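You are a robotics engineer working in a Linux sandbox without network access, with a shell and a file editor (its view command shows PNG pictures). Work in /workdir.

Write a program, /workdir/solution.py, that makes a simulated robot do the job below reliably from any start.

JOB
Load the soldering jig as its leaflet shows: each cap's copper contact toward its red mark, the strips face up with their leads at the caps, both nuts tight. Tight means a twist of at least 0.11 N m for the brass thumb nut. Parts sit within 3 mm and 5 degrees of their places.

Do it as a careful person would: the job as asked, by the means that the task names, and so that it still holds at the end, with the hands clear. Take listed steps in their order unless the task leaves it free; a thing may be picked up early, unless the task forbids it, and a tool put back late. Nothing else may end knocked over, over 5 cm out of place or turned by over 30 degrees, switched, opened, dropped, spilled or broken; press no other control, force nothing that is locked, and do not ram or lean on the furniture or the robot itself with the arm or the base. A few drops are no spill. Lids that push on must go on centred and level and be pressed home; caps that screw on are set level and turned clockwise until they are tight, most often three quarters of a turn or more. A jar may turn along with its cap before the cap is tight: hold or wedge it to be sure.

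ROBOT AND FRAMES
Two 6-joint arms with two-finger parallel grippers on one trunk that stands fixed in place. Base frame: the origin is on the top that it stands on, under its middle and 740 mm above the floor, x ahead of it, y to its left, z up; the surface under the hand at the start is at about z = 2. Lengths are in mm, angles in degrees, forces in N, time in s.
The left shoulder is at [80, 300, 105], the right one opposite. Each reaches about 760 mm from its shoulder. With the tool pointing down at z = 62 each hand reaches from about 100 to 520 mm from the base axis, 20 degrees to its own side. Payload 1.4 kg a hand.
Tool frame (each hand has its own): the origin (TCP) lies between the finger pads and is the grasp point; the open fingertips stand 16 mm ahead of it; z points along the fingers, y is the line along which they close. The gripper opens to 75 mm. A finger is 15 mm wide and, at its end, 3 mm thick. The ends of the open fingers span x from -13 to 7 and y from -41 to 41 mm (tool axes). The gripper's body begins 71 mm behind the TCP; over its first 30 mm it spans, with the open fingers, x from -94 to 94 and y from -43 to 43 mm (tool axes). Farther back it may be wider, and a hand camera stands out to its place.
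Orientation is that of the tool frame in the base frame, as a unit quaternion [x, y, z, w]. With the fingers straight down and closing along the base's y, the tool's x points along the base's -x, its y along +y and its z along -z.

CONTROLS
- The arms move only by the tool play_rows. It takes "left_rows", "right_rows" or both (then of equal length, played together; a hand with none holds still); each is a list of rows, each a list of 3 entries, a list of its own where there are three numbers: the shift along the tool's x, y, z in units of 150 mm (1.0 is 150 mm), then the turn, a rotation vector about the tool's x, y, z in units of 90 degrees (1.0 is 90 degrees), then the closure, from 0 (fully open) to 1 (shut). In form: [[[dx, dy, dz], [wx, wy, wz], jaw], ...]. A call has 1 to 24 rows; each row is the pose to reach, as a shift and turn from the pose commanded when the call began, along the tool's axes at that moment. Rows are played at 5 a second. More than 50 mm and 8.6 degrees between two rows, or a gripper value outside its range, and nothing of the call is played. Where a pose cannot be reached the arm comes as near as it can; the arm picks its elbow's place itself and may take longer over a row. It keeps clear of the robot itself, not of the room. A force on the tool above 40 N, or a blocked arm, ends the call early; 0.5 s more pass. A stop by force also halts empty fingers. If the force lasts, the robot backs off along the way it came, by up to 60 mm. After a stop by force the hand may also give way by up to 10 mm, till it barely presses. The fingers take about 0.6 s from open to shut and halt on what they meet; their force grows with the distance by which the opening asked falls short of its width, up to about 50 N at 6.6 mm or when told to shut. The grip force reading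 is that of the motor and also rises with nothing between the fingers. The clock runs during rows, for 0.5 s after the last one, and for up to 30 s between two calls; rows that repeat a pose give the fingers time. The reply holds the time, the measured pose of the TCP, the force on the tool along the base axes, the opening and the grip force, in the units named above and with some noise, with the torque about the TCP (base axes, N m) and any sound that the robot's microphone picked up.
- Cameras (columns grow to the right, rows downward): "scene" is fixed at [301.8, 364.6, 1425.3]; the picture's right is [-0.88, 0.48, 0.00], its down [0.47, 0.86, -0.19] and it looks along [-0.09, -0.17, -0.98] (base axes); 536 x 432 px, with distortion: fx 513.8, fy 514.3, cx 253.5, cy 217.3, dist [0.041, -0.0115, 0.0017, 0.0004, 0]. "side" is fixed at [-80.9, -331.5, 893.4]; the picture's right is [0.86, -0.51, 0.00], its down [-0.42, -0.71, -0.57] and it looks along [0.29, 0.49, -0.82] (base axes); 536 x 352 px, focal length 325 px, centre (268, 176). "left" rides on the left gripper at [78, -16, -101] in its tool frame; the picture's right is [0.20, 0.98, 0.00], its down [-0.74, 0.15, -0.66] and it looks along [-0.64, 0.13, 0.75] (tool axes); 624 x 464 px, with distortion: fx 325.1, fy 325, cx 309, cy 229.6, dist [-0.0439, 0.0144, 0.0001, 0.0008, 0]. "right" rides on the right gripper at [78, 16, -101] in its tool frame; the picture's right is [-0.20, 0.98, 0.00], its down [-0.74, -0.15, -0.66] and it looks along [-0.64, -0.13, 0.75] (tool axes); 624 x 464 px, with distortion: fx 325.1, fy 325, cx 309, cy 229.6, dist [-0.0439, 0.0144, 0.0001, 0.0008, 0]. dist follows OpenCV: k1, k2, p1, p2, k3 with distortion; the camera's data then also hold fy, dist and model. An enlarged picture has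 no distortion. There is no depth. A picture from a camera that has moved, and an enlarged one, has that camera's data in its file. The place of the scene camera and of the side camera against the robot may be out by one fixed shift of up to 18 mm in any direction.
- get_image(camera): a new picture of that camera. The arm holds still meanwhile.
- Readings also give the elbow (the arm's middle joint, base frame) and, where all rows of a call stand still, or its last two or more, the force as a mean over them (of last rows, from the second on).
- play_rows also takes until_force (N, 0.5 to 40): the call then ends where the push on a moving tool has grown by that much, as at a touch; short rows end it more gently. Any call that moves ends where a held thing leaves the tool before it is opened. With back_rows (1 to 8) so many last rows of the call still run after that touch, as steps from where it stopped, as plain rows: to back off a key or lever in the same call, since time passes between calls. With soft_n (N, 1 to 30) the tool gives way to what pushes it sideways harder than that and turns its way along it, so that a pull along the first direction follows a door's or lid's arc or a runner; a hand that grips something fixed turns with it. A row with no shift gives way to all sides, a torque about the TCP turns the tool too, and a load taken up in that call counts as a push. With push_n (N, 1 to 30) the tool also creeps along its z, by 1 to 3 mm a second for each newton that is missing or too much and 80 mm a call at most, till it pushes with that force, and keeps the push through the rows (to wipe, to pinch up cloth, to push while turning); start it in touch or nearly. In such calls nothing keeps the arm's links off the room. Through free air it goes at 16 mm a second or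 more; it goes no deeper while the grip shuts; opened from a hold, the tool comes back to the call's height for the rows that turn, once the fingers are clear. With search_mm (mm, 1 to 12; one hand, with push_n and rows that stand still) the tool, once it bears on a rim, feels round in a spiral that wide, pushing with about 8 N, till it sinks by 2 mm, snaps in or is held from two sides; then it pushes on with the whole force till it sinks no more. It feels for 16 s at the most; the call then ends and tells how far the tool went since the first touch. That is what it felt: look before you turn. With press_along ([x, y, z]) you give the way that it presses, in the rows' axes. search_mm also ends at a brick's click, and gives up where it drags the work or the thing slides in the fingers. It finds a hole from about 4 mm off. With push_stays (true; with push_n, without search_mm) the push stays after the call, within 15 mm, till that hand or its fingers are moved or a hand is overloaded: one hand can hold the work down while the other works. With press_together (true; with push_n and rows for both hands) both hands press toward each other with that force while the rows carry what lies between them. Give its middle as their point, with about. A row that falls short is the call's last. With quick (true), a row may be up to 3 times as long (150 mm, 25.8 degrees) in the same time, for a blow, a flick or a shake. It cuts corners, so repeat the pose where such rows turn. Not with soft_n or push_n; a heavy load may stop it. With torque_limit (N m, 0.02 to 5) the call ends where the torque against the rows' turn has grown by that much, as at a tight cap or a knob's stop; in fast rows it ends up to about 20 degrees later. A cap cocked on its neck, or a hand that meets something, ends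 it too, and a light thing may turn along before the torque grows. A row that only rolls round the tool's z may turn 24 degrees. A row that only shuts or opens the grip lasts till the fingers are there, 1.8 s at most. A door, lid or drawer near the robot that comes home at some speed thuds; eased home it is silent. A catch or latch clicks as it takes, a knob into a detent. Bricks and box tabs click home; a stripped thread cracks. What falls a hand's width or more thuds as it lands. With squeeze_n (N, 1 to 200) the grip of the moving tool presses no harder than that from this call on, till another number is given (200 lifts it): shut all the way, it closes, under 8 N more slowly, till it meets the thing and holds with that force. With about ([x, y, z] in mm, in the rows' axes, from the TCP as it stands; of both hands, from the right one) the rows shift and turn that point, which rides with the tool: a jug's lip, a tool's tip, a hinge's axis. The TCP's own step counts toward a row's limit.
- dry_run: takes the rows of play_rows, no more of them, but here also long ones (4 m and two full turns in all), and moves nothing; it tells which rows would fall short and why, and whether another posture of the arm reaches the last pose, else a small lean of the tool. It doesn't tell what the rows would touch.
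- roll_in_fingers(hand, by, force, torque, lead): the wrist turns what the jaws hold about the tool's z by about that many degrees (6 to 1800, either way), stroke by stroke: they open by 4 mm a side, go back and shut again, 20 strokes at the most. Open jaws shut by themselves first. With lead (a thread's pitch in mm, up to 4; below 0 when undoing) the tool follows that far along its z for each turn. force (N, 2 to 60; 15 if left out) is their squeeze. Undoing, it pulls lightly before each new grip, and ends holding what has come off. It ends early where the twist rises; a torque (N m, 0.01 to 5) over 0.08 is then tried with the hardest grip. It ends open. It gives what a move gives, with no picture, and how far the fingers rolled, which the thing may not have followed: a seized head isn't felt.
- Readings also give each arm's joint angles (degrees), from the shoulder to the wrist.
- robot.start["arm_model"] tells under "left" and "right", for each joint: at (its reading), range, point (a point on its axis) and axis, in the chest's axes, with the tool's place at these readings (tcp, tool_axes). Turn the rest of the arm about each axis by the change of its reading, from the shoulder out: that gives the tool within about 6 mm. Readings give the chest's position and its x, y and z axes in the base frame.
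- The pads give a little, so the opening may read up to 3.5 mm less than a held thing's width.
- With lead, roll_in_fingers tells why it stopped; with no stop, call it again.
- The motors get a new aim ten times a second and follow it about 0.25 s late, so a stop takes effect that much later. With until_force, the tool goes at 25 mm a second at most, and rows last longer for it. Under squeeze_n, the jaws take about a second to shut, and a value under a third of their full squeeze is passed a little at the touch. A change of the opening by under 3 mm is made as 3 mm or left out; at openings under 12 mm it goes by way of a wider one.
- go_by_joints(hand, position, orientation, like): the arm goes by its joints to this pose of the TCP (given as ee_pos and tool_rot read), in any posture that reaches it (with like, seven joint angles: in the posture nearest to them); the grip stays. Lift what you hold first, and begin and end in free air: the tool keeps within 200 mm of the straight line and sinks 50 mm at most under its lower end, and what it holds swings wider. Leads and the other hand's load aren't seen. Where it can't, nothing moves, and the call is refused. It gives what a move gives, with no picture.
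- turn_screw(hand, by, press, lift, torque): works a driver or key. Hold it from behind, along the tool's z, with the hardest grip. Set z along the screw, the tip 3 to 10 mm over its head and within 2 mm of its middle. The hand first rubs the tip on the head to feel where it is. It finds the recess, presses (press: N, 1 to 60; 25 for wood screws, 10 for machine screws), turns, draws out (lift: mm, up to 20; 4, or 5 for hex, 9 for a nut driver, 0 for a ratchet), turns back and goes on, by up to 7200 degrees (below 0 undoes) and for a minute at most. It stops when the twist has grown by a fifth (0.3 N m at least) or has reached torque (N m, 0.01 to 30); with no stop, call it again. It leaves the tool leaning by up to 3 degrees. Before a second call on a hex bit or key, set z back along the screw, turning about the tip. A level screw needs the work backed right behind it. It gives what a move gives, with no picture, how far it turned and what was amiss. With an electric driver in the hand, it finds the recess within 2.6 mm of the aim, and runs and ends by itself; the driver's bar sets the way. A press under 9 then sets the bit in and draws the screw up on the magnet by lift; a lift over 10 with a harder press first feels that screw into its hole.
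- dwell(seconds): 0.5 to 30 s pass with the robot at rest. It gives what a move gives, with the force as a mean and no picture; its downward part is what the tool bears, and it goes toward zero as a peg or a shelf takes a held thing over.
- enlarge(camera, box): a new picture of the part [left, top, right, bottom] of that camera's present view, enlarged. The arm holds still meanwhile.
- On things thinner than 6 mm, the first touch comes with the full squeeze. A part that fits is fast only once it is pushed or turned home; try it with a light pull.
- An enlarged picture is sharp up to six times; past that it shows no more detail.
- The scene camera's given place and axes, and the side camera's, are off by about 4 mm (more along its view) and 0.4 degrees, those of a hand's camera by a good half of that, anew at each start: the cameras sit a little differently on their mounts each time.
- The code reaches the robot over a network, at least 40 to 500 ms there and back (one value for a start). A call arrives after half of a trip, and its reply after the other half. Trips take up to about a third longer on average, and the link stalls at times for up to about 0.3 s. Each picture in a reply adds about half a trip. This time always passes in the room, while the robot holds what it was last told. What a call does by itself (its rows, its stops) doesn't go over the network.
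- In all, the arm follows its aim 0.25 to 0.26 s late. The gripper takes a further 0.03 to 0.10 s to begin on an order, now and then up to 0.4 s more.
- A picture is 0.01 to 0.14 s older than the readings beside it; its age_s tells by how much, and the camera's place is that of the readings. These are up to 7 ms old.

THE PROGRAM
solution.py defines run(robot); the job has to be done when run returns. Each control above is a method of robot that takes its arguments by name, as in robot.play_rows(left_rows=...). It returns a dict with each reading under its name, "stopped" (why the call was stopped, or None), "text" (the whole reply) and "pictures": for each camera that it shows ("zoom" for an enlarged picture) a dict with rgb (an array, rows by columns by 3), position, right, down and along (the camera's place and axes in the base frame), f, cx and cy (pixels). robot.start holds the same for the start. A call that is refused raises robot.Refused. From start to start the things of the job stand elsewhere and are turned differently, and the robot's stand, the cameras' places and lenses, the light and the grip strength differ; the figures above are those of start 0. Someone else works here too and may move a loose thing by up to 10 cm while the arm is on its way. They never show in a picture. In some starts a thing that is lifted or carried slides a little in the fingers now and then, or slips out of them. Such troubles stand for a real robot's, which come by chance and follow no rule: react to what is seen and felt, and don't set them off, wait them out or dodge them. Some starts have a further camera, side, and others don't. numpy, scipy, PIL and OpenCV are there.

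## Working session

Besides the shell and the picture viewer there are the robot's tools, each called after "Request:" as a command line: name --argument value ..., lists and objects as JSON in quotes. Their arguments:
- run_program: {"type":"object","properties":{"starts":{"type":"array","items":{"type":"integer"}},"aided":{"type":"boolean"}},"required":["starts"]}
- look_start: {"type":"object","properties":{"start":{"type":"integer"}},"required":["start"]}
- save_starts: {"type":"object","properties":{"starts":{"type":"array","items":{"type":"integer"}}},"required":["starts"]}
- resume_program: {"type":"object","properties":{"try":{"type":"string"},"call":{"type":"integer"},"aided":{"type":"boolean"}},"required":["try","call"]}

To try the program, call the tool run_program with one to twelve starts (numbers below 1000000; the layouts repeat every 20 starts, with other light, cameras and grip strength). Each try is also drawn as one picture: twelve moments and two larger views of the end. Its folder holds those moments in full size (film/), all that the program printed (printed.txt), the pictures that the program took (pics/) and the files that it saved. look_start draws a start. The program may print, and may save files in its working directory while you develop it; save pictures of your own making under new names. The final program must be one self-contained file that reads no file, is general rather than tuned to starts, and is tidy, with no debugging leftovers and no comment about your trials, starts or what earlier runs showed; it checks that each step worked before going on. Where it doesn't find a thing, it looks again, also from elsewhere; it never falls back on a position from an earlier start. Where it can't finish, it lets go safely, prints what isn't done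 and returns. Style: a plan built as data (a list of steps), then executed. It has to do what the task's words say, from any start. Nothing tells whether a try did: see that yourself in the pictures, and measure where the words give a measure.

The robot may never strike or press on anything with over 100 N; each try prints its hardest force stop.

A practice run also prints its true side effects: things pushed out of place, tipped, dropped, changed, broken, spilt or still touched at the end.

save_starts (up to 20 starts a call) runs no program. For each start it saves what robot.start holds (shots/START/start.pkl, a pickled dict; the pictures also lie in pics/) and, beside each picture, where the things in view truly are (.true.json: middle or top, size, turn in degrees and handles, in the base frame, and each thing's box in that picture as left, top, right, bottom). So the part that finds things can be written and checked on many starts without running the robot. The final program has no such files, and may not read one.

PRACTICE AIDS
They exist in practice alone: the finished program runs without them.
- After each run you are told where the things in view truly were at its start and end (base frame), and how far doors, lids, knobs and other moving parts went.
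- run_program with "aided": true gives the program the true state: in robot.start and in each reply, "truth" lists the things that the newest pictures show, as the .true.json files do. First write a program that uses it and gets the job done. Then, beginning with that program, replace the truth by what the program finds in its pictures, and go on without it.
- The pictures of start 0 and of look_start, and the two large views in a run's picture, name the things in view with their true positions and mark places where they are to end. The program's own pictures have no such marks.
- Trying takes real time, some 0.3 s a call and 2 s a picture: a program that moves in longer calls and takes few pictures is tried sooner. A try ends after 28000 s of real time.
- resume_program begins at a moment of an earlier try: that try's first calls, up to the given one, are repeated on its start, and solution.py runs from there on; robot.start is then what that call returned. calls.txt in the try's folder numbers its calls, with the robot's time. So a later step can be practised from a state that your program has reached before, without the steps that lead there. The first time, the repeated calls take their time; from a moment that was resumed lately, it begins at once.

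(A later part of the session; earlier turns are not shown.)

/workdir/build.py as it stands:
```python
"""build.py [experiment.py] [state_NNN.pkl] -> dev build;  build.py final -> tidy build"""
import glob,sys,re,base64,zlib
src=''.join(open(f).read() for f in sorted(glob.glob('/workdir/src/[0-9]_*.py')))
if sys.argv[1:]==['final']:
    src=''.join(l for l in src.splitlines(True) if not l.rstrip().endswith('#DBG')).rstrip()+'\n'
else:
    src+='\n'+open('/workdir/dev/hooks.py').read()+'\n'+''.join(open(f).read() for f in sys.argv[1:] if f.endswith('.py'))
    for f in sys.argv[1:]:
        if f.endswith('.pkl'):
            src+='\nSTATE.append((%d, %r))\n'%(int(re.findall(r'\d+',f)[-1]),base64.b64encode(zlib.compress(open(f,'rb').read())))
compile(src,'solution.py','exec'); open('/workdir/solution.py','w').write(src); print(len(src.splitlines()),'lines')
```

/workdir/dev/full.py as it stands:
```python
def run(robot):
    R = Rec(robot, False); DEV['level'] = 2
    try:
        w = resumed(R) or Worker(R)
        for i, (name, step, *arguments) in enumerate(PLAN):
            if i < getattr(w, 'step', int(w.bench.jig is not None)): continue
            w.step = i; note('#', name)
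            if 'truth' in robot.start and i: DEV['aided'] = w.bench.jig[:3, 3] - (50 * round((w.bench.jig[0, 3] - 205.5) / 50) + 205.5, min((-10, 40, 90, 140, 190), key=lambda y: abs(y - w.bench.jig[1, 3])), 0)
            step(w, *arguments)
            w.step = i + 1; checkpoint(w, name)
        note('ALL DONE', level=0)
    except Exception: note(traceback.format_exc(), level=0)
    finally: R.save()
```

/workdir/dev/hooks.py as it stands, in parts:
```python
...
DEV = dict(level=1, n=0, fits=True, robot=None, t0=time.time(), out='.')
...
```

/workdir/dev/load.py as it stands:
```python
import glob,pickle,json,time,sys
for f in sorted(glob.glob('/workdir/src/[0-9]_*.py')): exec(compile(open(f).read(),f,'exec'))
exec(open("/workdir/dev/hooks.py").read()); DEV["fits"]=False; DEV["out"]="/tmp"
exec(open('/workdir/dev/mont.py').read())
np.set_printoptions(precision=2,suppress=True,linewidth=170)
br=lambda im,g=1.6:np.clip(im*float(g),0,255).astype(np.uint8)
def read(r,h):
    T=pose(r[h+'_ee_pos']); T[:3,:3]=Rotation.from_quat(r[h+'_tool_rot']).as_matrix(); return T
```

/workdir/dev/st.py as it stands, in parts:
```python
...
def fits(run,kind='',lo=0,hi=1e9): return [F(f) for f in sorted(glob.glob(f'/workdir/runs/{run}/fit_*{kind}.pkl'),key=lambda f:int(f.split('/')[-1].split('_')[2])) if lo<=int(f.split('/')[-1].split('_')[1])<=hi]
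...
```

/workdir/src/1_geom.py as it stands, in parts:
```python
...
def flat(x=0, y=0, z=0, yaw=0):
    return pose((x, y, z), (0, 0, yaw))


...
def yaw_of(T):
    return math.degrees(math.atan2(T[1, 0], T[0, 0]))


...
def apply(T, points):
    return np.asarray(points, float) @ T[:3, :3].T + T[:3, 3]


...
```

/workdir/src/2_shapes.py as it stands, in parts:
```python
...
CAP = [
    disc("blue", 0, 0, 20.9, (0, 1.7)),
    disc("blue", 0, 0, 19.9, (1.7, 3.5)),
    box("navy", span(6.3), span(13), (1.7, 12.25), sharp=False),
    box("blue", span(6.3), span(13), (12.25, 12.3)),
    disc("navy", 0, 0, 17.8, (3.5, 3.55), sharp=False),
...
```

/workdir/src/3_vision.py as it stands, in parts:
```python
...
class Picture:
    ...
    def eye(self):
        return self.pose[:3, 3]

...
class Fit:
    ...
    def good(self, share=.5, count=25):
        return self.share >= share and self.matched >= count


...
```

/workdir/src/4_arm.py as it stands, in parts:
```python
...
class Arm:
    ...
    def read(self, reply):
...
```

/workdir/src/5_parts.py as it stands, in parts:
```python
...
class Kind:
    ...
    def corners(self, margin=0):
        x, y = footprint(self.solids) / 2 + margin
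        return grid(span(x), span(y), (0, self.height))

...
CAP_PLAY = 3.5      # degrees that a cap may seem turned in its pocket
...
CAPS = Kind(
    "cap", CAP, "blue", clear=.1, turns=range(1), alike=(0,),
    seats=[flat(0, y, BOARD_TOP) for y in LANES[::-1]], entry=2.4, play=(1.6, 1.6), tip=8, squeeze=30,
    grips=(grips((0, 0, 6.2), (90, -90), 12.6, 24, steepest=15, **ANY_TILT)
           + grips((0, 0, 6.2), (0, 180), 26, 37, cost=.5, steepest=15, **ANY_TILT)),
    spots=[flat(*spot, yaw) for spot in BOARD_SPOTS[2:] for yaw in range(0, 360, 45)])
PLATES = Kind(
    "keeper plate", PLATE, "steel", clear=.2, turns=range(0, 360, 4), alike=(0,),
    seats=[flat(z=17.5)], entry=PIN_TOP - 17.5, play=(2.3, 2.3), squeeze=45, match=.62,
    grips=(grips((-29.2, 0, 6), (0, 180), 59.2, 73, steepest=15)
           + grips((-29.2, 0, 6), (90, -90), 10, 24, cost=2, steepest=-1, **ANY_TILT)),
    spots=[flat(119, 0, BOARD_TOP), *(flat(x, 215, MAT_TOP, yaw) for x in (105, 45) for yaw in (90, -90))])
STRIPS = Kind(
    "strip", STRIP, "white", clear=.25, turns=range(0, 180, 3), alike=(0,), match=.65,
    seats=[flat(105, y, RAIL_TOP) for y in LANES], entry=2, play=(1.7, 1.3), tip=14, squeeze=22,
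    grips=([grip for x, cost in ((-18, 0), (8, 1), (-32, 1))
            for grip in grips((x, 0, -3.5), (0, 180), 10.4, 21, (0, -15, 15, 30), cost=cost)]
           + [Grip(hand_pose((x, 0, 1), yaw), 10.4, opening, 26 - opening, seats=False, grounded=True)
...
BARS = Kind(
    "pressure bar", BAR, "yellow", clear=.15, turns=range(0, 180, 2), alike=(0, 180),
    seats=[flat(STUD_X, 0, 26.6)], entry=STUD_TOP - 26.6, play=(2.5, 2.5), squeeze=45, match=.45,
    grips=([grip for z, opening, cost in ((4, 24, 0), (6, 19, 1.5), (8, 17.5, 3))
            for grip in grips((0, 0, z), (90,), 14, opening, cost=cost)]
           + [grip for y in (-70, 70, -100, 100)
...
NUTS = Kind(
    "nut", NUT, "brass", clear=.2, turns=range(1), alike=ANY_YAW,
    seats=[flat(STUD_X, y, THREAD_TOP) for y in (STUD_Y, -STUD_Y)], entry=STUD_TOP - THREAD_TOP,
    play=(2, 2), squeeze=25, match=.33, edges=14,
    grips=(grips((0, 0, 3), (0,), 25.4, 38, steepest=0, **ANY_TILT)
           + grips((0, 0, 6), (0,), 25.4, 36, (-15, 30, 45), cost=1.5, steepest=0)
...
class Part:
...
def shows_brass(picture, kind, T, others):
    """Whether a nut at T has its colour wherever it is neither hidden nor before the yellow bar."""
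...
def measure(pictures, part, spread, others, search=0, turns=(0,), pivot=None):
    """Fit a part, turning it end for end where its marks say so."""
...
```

Request:
resume_program --try "057_start122" --call 382

```text
start 122: the program ran to its end; ended at 1209 s after 396 calls; force stops 0; side effects: none; picture: runs/058_start122/film.png
truly, at the start (base frame, mm): blue switch cap middle [198.0, 478.0, 8.0], turned -90.0 degrees; short led strip middle [309.0, -64.0, 27.0], turned 180.0 degrees; blue switch cap middle [193.0, 611.0, 8.0], turned -39.0 degrees; short led strip middle [309.0, -95.0, 27.0], turned 180.0 degrees; blue switch cap middle [393.0, 508.0, 8.0], turned -172.0 degrees; short led strip middle [309.0, -126.0, 27.0], turned 180.0 degrees; blue switch cap middle [271.0, 588.0, 8.0], turned 13.0 degrees; short led strip middle [309.0, -157.0, 27.0], turned 180.0 degrees; blue switch cap middle [561.0, 498.0, 8.0], turned -151.0 degrees; short led strip middle [309.0, -188.0, 27.0], turned 180.0 degrees; keeper plate middle [384.0, 418.0, 13.0], turned 0.0 degrees; pressure bar middle [291.0, -233.0, 9.0], turned -1.0 degrees; brass thumb nut middle [470.0, -136.0, 9.0], turned 91.0 degrees; brass thumb nut middle [553.0, -162.0, 9.0], turned -32.0 degrees; scrap tray middle [315.0, -370.0, 16.0], turned -87.0 degrees; lens bezel middle [325.0, -530.0, 142.0], turned -90.0 degrees
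truly, at the end (base frame, mm): blue switch cap middle [255.0, 190.0, 20.0], turned -180.0 degrees; short led strip middle [347.0, 294.0, 28.0], turned 180.0 degrees; blue switch cap middle [255.0, 242.0, 20.0], turned 180.0 degrees; short led strip middle [347.0, 242.0, 28.0], turned 180.0 degrees; blue switch cap middle [255.0, 86.0, 20.0], turned -180.0 degrees; short led strip middle [346.0, 190.0, 28.0], turned 180.0 degrees; blue switch cap middle [255.0, 138.0, 20.0], turned 179.0 degrees; short led strip middle [347.0, 86.0, 28.0], turned 180.0 degrees; blue switch cap middle [255.0, 294.0, 20.0], turned -179.0 degrees; short led strip middle [347.0, 138.0, 28.0], turned 180.0 degrees; keeper plate middle [248.0, 190.0, 28.0], turned -90.0 degrees; pressure bar middle [309.0, 190.0, 34.0], turned 90.0 degrees; brass thumb nut middle [470.0, -136.0, 9.0], turned 91.0 degrees; brass thumb nut middle [553.0, -162.0, 9.0], turned -32.0 degrees
[778 1056] ALL DONE
```

```bash
cd /workdir && grep "move \|slid\|entered\|inspected strip\|spotted strip\|spotted press\|TROUBLE\|#" runs/058_start122/notes.txt | cut -c1-150 | head -70
```

```text
[383  454] # lay the strips in their slots
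[386  459]   inspected strip 0 [ 0.29 -0.28  0.01] -0.03 1.0
[397  467]   spotted pressure bar 0.99 186 [  36.09 -423.32    1.51] 89.43 0.0 
[398  469]   spotted strip 0.96 209 [  68.03 -315.79   23.87] -0.06 0.0 
[399  470]   spotted strip 0.99 212 [  68.02 -377.72   23.85] -0.05 0.0 
[400  471]   spotted strip 0.99 215 [  68.05 -346.79   23.8 ] -0.05 0.0 
[401  472]   spotted strip 0.95 210 [  68.01 -284.8    23.97] -0.06 0.0 
[401  473] move strip 1 left 2.12 [  68.01 -284.8    23.97] 0.0 to [105.  52.  25.] 10.4 [-0.26  0.  ]
[430  518] move strip 2 left 3.63 [  68.03 -315.79   23.87] 0.0 to [105.   0.  25.] 10.4 [-0.26  0.  ]
[453  569]     entered [0. 1. 0.] 14 [ 0.47  0.78 -1.41] [0.32 0.21 0.16] [ 0.21 -0.23  2.07] 
[455  572] move strip 3 right 5.5 [  68.02 -377.72   23.85] 0.0 to [105. -52.  25.] 10.4 [-0.5  0. ]
[485  623] move strip 4 right 2.12 [  68.05 -346.79   23.8 ] 0.0 to [ 105. -104.   25.] 10.4 [-0.26  0.  ]
[518  679]   inspected strip 0 [ 0.23 -0.23  0.01] -0.03 1.0
[519  679]   inspected strip 2 [-0.43 -0.21  0.01] -0.01 1.0
[520  680]       slid [-11.   0.   0.] 0.66
[520  680]   inspected strip 3 [-9.4   2.21  0.01] 0.07 0.98
[521  681]       slid [10.5  0.   0. ] 0.66
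[521  681]   inspected strip 4 [10.61  1.68 -0.  ] -0.35 1.0
[522  682]       slid [8. 0. 0.] 0.68
[522  682]   inspected strip 1 [ 8.36 -0.38 -0.01] -0.25 1.0
[533  691]   spotted pressure bar 0.99 187 [  36.07 -423.36    1.47] 89.41 0.0 
[534  693]       slid [-11.   0.   0.] 0.66
[534  693]   inspected strip 3 [-9.35  2.22  0.01] 0.07 0.98
[535  694]   spotted strip 0.92 205 [ 95.73 -49.75  27.06] 0.01 2.05 
[536  695]       slid [8. 0. 0.] 0.68
[536  695]   inspected strip 1 [ 8.4  -0.37 -0.  ] -0.25 1.0
[537  696]   spotted strip 0.97 217 [113.73  51.39  26.88] -0.42 1.41 
[538  697]       slid [10.5 -0.  -0. ] 0.66
[538  697]   inspected strip 4 [10.63  1.68 -0.  ] -0.34 1.0
[539  698]   spotted strip 0.94 210 [ 115.8  -102.21   26.76] -0.32 1.65 
[539  699] move strip None left 6.0 [113.73  51.39  26.88] 1.41 to [105. -78.  27.] 10.4 [0. 0.]
[563  734] move strip 1 left 0.0 [105. -78.  27.] 0.0 to [105.  52.  25.] 10.4 [0. 0.]
[590  785]     entered [0. 1. 0.] 14 [ 1.24  1.65 -1.76] [ 0.47 -0.13  0.21] [-1.59 -0.05  2.59] 
[592  788] move strip None left 6.0 [ 95.73 -49.75  27.06] 2.05 to [105. -78.  27.] 10.4 [0. 0.]
[611  814] move strip 3 left 0.0 [105. -78.  27.] 0.0 to [105. -52.  25.] 10.4 [0. 0.]
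[633  853]     entered [0. 1. 0.] 14 [ 1.05  1.65 -1.66] [0.23 0.08 0.13] [-2.85  1.09  2.56] 
[635  856] move strip None left 6.0 [ 115.8  -102.21   26.76] 1.65 to [105. -78.  27.] 10.4 [0. 0.]
[655  883] move strip 4 left 0.0 [105. -78.  27.] 0.0 to [ 105. -104.   25.] 10.4 [0. 0.]
[681  934]     entered [0. 1. 0.] 14 [ 1.99  1.08 -2.02] [ 0.23 -0.25  0.14] [-1.47  1.1   1.75] 
[686  941]   inspected strip 0 [ 0.22 -0.22  0.01] -0.02 1.0
[687  942]   inspected strip 2 [-0.46 -0.2   0.01] -0.01 1.0
[688  943]   inspected strip 3 [ 0.27 -0.01  0.01] -0.15 1.0
[689  944]   inspected strip 1 [ 0.24 -0.22  0.01] -0.03 1.0
[690  944]   inspected strip 4 [ 0.35 -0.22  0.  ] -0.06 1.0
[701  951]   spotted pressure bar 0.99 187 [  36.08 -423.38    1.43] 89.42 0.0 
[701  951] # see that the caps still face their marks
[706  955] # lay the pressure bar on its studs
[707  956]   inspected strip 0 [ 0.21 -0.22  0.01] -0.02 1.0
[708  957]   inspected strip 2 [-0.46 -0.2   0.01] -0.01 1.0
[709  958]   inspected strip 3 [ 0.28 -0.    0.01] -0.14 1.0
[710  959]   inspected strip 1 [ 0.23 -0.22  0.01] -0.02 1.0
[711  960]   inspected strip 4 [ 0.37 -0.22  0.  ] -0.06 1.0
[722  969]   spotted pressure bar 0.99 187 [  36.06 -423.38    1.42] 89.42 0.0 
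[722  969] move pressure bar 0 right 8.15 [  36.06 -423.38    1.42] 0.0 to [54.   0.  26.6] 14 [-0.5  0. ]
[763 1045]   inspected strip 0 [0.3  0.18 0.01] -0.24 1.0
[764 1045]   inspected strip 2 [-0.44 -0.2   0.01] -0.0 1.0
[765 1046]   inspected strip 3 [ 0.32 -0.01  0.01] -0.15 1.0
[766 1047]   inspected strip 1 [ 0.24 -0.23  0.01] -0.02 1.0
[767 1048]   inspected strip 4 [ 0.38 -0.22  0.  ] -0.05 1.0
```

```bash
cd /workdir && python3 build.py dev/full.py && cat > /tmp/w/fa.py <<'EOF'
exec(open('dev/st.py').read())
import multiprocessing as mp, collections
DEV['fits']=False; DEV['level']=-1
K=dict(CAP=CAPS,PLATE=PLATES,STRIP=STRIPS,BAR=BARS,NUT=NUTS)
OFF=dict(CAP=[(0,0,0),(0,0,6),(0,0,-10),(0,0,15),(0,0,-22),(0,0,30),(0,0,45),(0,0,90),(0,0,180),(4,0,0),(0,5,0),(-8,0,0)],
 PLATE=[(0,0,0),(4,0,0),(-7,0,0),(0,4,0),(0,-7,0),(0,12,0),(0,52,0),(0,0,2),(0,0,180)],
 STRIP=[(0,0,0),(3,0,0),(-4,0,0),(6,0,0),(22,0,0),(-22,0,0),(0,3,0),(0,-6,0),(0,10.6,0),(0,0,2),(0,0,5),(0,0,180)],
 BAR=[(0,0,0),(4,0,0),(-7,0,0),(14,0,0),(0,5,0),(0,-10,0),(0,20,0),(0,0,2)],
 NUT=[(0,0,0),(4,0,0),(0,-6,0),(10,0,0)])
def accept(f,kind,T):
    part=Part(kind,T); p=f.pics[0]; others=f.args['others']; spread=(3,3,.3,.3,.3,4)
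    fit=measure([p],part,spread,others)
    if not fit.good(.6):
        turns = range(-40, 41, 8) if kind is CAPS else (-4, 0, 4)
        fit = max(fit, measure([p], part, spread, others, 5, turns), key=Fit.score)
    off,points=inv(T)@fit.pose, kind.corners()*(not kind.solids[0].radius)
    ok=fit.good(min(.45,kind.match),kind.edges) and (kind is not NUTS or shows_brass(p,kind,fit.pose,others)) and (abs(apply(off,points)-points)[:,:2]<kind.play).all() and (kind is not CAPS or abs(yaw_of(off))<CAP_PLAY)
    return bool(ok),fit.share
def one(run):
    out=[]
    for name,kind in K.items():
        fs=[f for f in fits(run,'_'+name) if f.name==name and f.args['spread'][0]==3 and f.args['search']==0 and f.pics[0].eye[2]>1000 and norm((f.pose-f.args['start'])[:2,3])<1.5 and abs(yaw_of(inv(f.pose)@f.args['start']))<2.5]
        for f in fs[:1]+fs[-1:]:
            for o in OFF[name]: out.append((name,o,*accept(f,kind,f.args['start']@flat(o[0],o[1],0,o[2]))))
    return out
if __name__=='__main__':
  with mp.Pool(4) as p: R=sum(p.map(one,[d[5:] for d in sorted(glob.glob('runs/05[13]_*'))]),[])
  D=collections.defaultdict(list)
  for n,o,ok,s in R: D[n,o].append((ok,s))
  for k,v in D.items(): print(k,'accepted',sum(a for a,_ in v),'/',len(v),np.round(np.percentile([s for a,s in v if a] or [0],(0,50,100)),2))
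EOF
OPENBLAS_NUM_THREADS=1 timeout 570 python3 /tmp/w/fa.py
```

```text
2451 lines
('CAP', (0, 0, 0)) accepted 48 / 48 [0.57 0.81 0.92]
('CAP', (0, 0, 6)) accepted 0 / 48 [0. 0. 0.]
('CAP', (0, 0, -10)) accepted 3 / 48 [0.62 0.63 0.64]
('CAP', (0, 0, 15)) accepted 5 / 48 [0.61 0.61 0.63]
('CAP', (0, 0, -22)) accepted 1 / 48 [0.6 0.6 0.6]
('CAP', (0, 0, 30)) accepted 0 / 48 [0. 0. 0.]
('CAP', (0, 0, 45)) accepted 0 / 48 [0. 0. 0.]
('CAP', (0, 0, 90)) accepted 5 / 48 [0.55 0.55 0.58]
('CAP', (0, 0, 180)) accepted 0 / 48 [0. 0. 0.]
('CAP', (4, 0, 0)) accepted 0 / 48 [0. 0. 0.]
('CAP', (0, 5, 0)) accepted 2 / 48 [0.59 0.61 0.62]
('CAP', (-8, 0, 0)) accepted 0 / 48 [0. 0. 0.]
('PLATE', (0, 0, 0)) accepted 48 / 48 [0.94 0.99 1.  ]
('PLATE', (4, 0, 0)) accepted 0 / 48 [0. 0. 0.]
('PLATE', (-7, 0, 0)) accepted 0 / 48 [0. 0. 0.]
('PLATE', (0, 4, 0)) accepted 0 / 48 [0. 0. 0.]
('PLATE', (0, -7, 0)) accepted 1 / 48 [0.62 0.62 0.62]
('PLATE', (0, 12, 0)) accepted 16 / 48 [0.5  0.58 0.61]
('PLATE', (0, 52, 0)) accepted 48 / 48 [0.59 0.63 0.71]
('PLATE', (0, 0, 2)) accepted 0 / 48 [0. 0. 0.]
('PLATE', (0, 0, 180)) accepted 48 / 48 [0.59 0.67 0.74]
('STRIP', (0, 0, 0)) accepted 48 / 48 [0.91 0.99 1.  ]
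('STRIP', (3, 0, 0)) accepted 5 / 48 [0.68 0.69 0.73]
('STRIP', (-4, 0, 0)) accepted 0 / 48 [0. 0. 0.]
('STRIP', (6, 0, 0)) accepted 0 / 48 [0. 0. 0.]
('STRIP', (22, 0, 0)) accepted 0 / 48 [0. 0. 0.]
('STRIP', (-22, 0, 0)) accepted 0 / 48 [0. 0. 0.]
('STRIP', (0, 3, 0)) accepted 0 / 48 [0. 0. 0.]
('STRIP', (0, -6, 0)) accepted 0 / 48 [0. 0. 0.]
('STRIP', (0, 10.6, 0)) accepted 0 / 48 [0. 0. 0.]
('STRIP', (0, 0, 2)) accepted 0 / 48 [0. 0. 0.]
('STRIP', (0, 0, 5)) accepted 0 / 48 [0. 0. 0.]
('STRIP', (0, 0, 180)) accepted 0 / 48 [0. 0. 0.]
('BAR', (0, 0, 0)) accepted 48 / 48 [0.56 0.88 0.95]
('BAR', (4, 0, 0)) accepted 2 / 48 [0.61 0.65 0.7 ]
('BAR', (-7, 0, 0)) accepted 0 / 48 [0. 0. 0.]
('BAR', (14, 0, 0)) accepted 0 / 48 [0. 0. 0.]
('BAR', (0, 5, 0)) accepted 40 / 48 [0.52 0.85 0.95]
('BAR', (0, -10, 0)) accepted 42 / 48 [0.46 0.79 0.89]
('BAR', (0, 20, 0)) accepted 43 / 48 [0.47 0.73 0.82]
('BAR', (0, 0, 2)) accepted 0 / 48 [0. 0. 0.]
('NUT', (0, 0, 0)) accepted 48 / 48 [0.6  0.83 0.98]
('NUT', (4, 0, 0)) accepted 0 / 48 [0. 0. 0.]
('NUT', (0, -6, 0)) accepted 0 / 48 [0. 0. 0.]
('NUT', (10, 0, 0)) accepted 0 / 48 [0. 0. 0.]
```

```bash
cd /workdir && for k in "keeper plate" strip cap; do grep -h "inspected $k" runs/0[345]*/notes.txt | awk '{print $NF}' | sort -n | awk -v k="$k" '{a[NR]=$1} END{print k, NR, a[1],a[2],a[3],a[5],a[10],a[20],a[int(NR/20)],a[int(NR/2)]}'; done; grep "inspected keeper" runs/0[345]*/notes.txt | awk '$NF<.9' | cut -c1-140 | head
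```

```text
keeper plate 137 0.89 0.9 0.94 0.94 0.95 0.95 0.95 0.98
strip 2613 0.18 0.67 0.67 0.67 0.68 0.91 0.94 1.0
cap 2103 0.46 0.56 0.56 0.57 0.58 0.6 0.68 0.85
runs/043_start62/notes.txt:[417  975]   inspected keeper plate 0 [-0.56 -0.49  0.  ] -0.01 0.89
```

```bash
cd /workdir && ls src dev && wc -l src/*.py && cat /tmp/w/fa.py
```

```text
dev:
ba.py
base.py
cal0.py
drops.py
e1.py
e2.py
e3.py
e4.py
e5.py
fake.py
fit0.py
full.py
hooks.py
jig0.py
l6.py
load.py
messy.py
mkstate.py
mont.py
plantest.py
pv.py
roll.py
sdrop.py
st.py
strips.py
sub.py
sumup.py
track.py
vis0.py
x1.py
x2.py
x3.py
x4.py
x5.py
x6.py
x7.py
x8.py
x9.py

src:
1_geom.py
2_shapes.py
3_vision.py
4_arm.py
5_parts.py
6_plan.py
7_skills.py
8_run.py
    89 src/1_geom.py
   132 src/2_shapes.py
   371 src/3_vision.py
   324 src/4_arm.py
   523 src/5_parts.py
   283 src/6_plan.py
   435 src/7_skills.py
   173 src/8_run.py
  2330 total
exec(open('dev/st.py').read())
import multiprocessing as mp, collections
DEV['fits']=False; DEV['level']=-1
K=dict(CAP=CAPS,PLATE=PLATES,STRIP=STRIPS,BAR=BARS,NUT=NUTS)
OFF=dict(CAP=[(0,0,0),(0,0,6),(0,0,-10),(0,0,15),(0,0,-22),(0,0,30),(0,0,45),(0,0,90),(0,0,180),(4,0,0),(0,5,0),(-8,0,0)],
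 PLATE=[(0,0,0),(4,0,0),(-7,0,0),(0,4,0),(0,-7,0),(0,12,0),(0,52,0),(0,0,2),(0,0,180)],
 STRIP=[(0,0,0),(3,0,0),(-4,0,0),(6,0,0),(22,0,0),(-22,0,0),(0,3,0),(0,-6,0),(0,10.6,0),(0,0,2),(0,0,5),(0,0,180)],
 BAR=[(0,0,0),(4,0,0),(-7,0,0),(14,0,0),(0,5,0),(0,-10,0),(0,20,0),(0,0,2)],
 NUT=[(0,0,0),(4,0,0),(0,-6,0),(10,0,0)])
def accept(f,kind,T):
    part=Part(kind,T); p=f.pics[0]; others=f.args['others']; spread=(3,3,.3,.3,.3,4)
    fit=measure([p],part,spread,others)
    if not fit.good(.6):
        turns = range(-40, 41, 8) if kind is CAPS else (-4, 0, 4)
        fit = max(fit, measure([p], part, spread, others, 5, turns), key=Fit.score)
    off,points=inv(T)@fit.pose, kind.corners()*(not kind.solids[0].radius)
    ok=fit.good(min(.45,kind.match),kind.edges) and (kind is not NUTS or shows_brass(p,kind,fit.pose,others)) and (abs(apply(off,points)-points)[:,:2]<kind.play).all() and (kind is not CAPS or abs(yaw_of(off))<CAP_PLAY)
    return bool(ok),fit.share
def one(run):
    out=[]
    for name,kind in K.items():
        fs=[f for f in fits(run,'_'+name) if f.name==name and f.args['spread'][0]==3 and f.args['search']==0 and f.pics[0].eye[2]>1000 and norm((f.pose-f.args['start'])[:2,3])<1.5 and abs(yaw_of(inv(f.pose)@f.args['start']))<2.5]
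        for f in fs[:1]+fs[-1:]:
            for o in OFF[name]: out.append((name,o,*accept(f,kind,f.args['start']@flat(o[0],o[1],0,o[2]))))
    return out
if __name__=='__main__':
  with mp.Pool(4) as p: R=sum(p.map(one,[d[5:] for d in sorted(glob.glob('runs/05[13]_*'))]),[])
  D=collections.defaultdict(list)
  for n,o,ok,s in R: D[n,o].append((ok,s))
  for k,v in D.items(): print(k,'accepted',sum(a for a,_ in v),'/',len(v),np.round(np.percentile([s for a,s in v if a] or [0],(0,50,100)),2))
```

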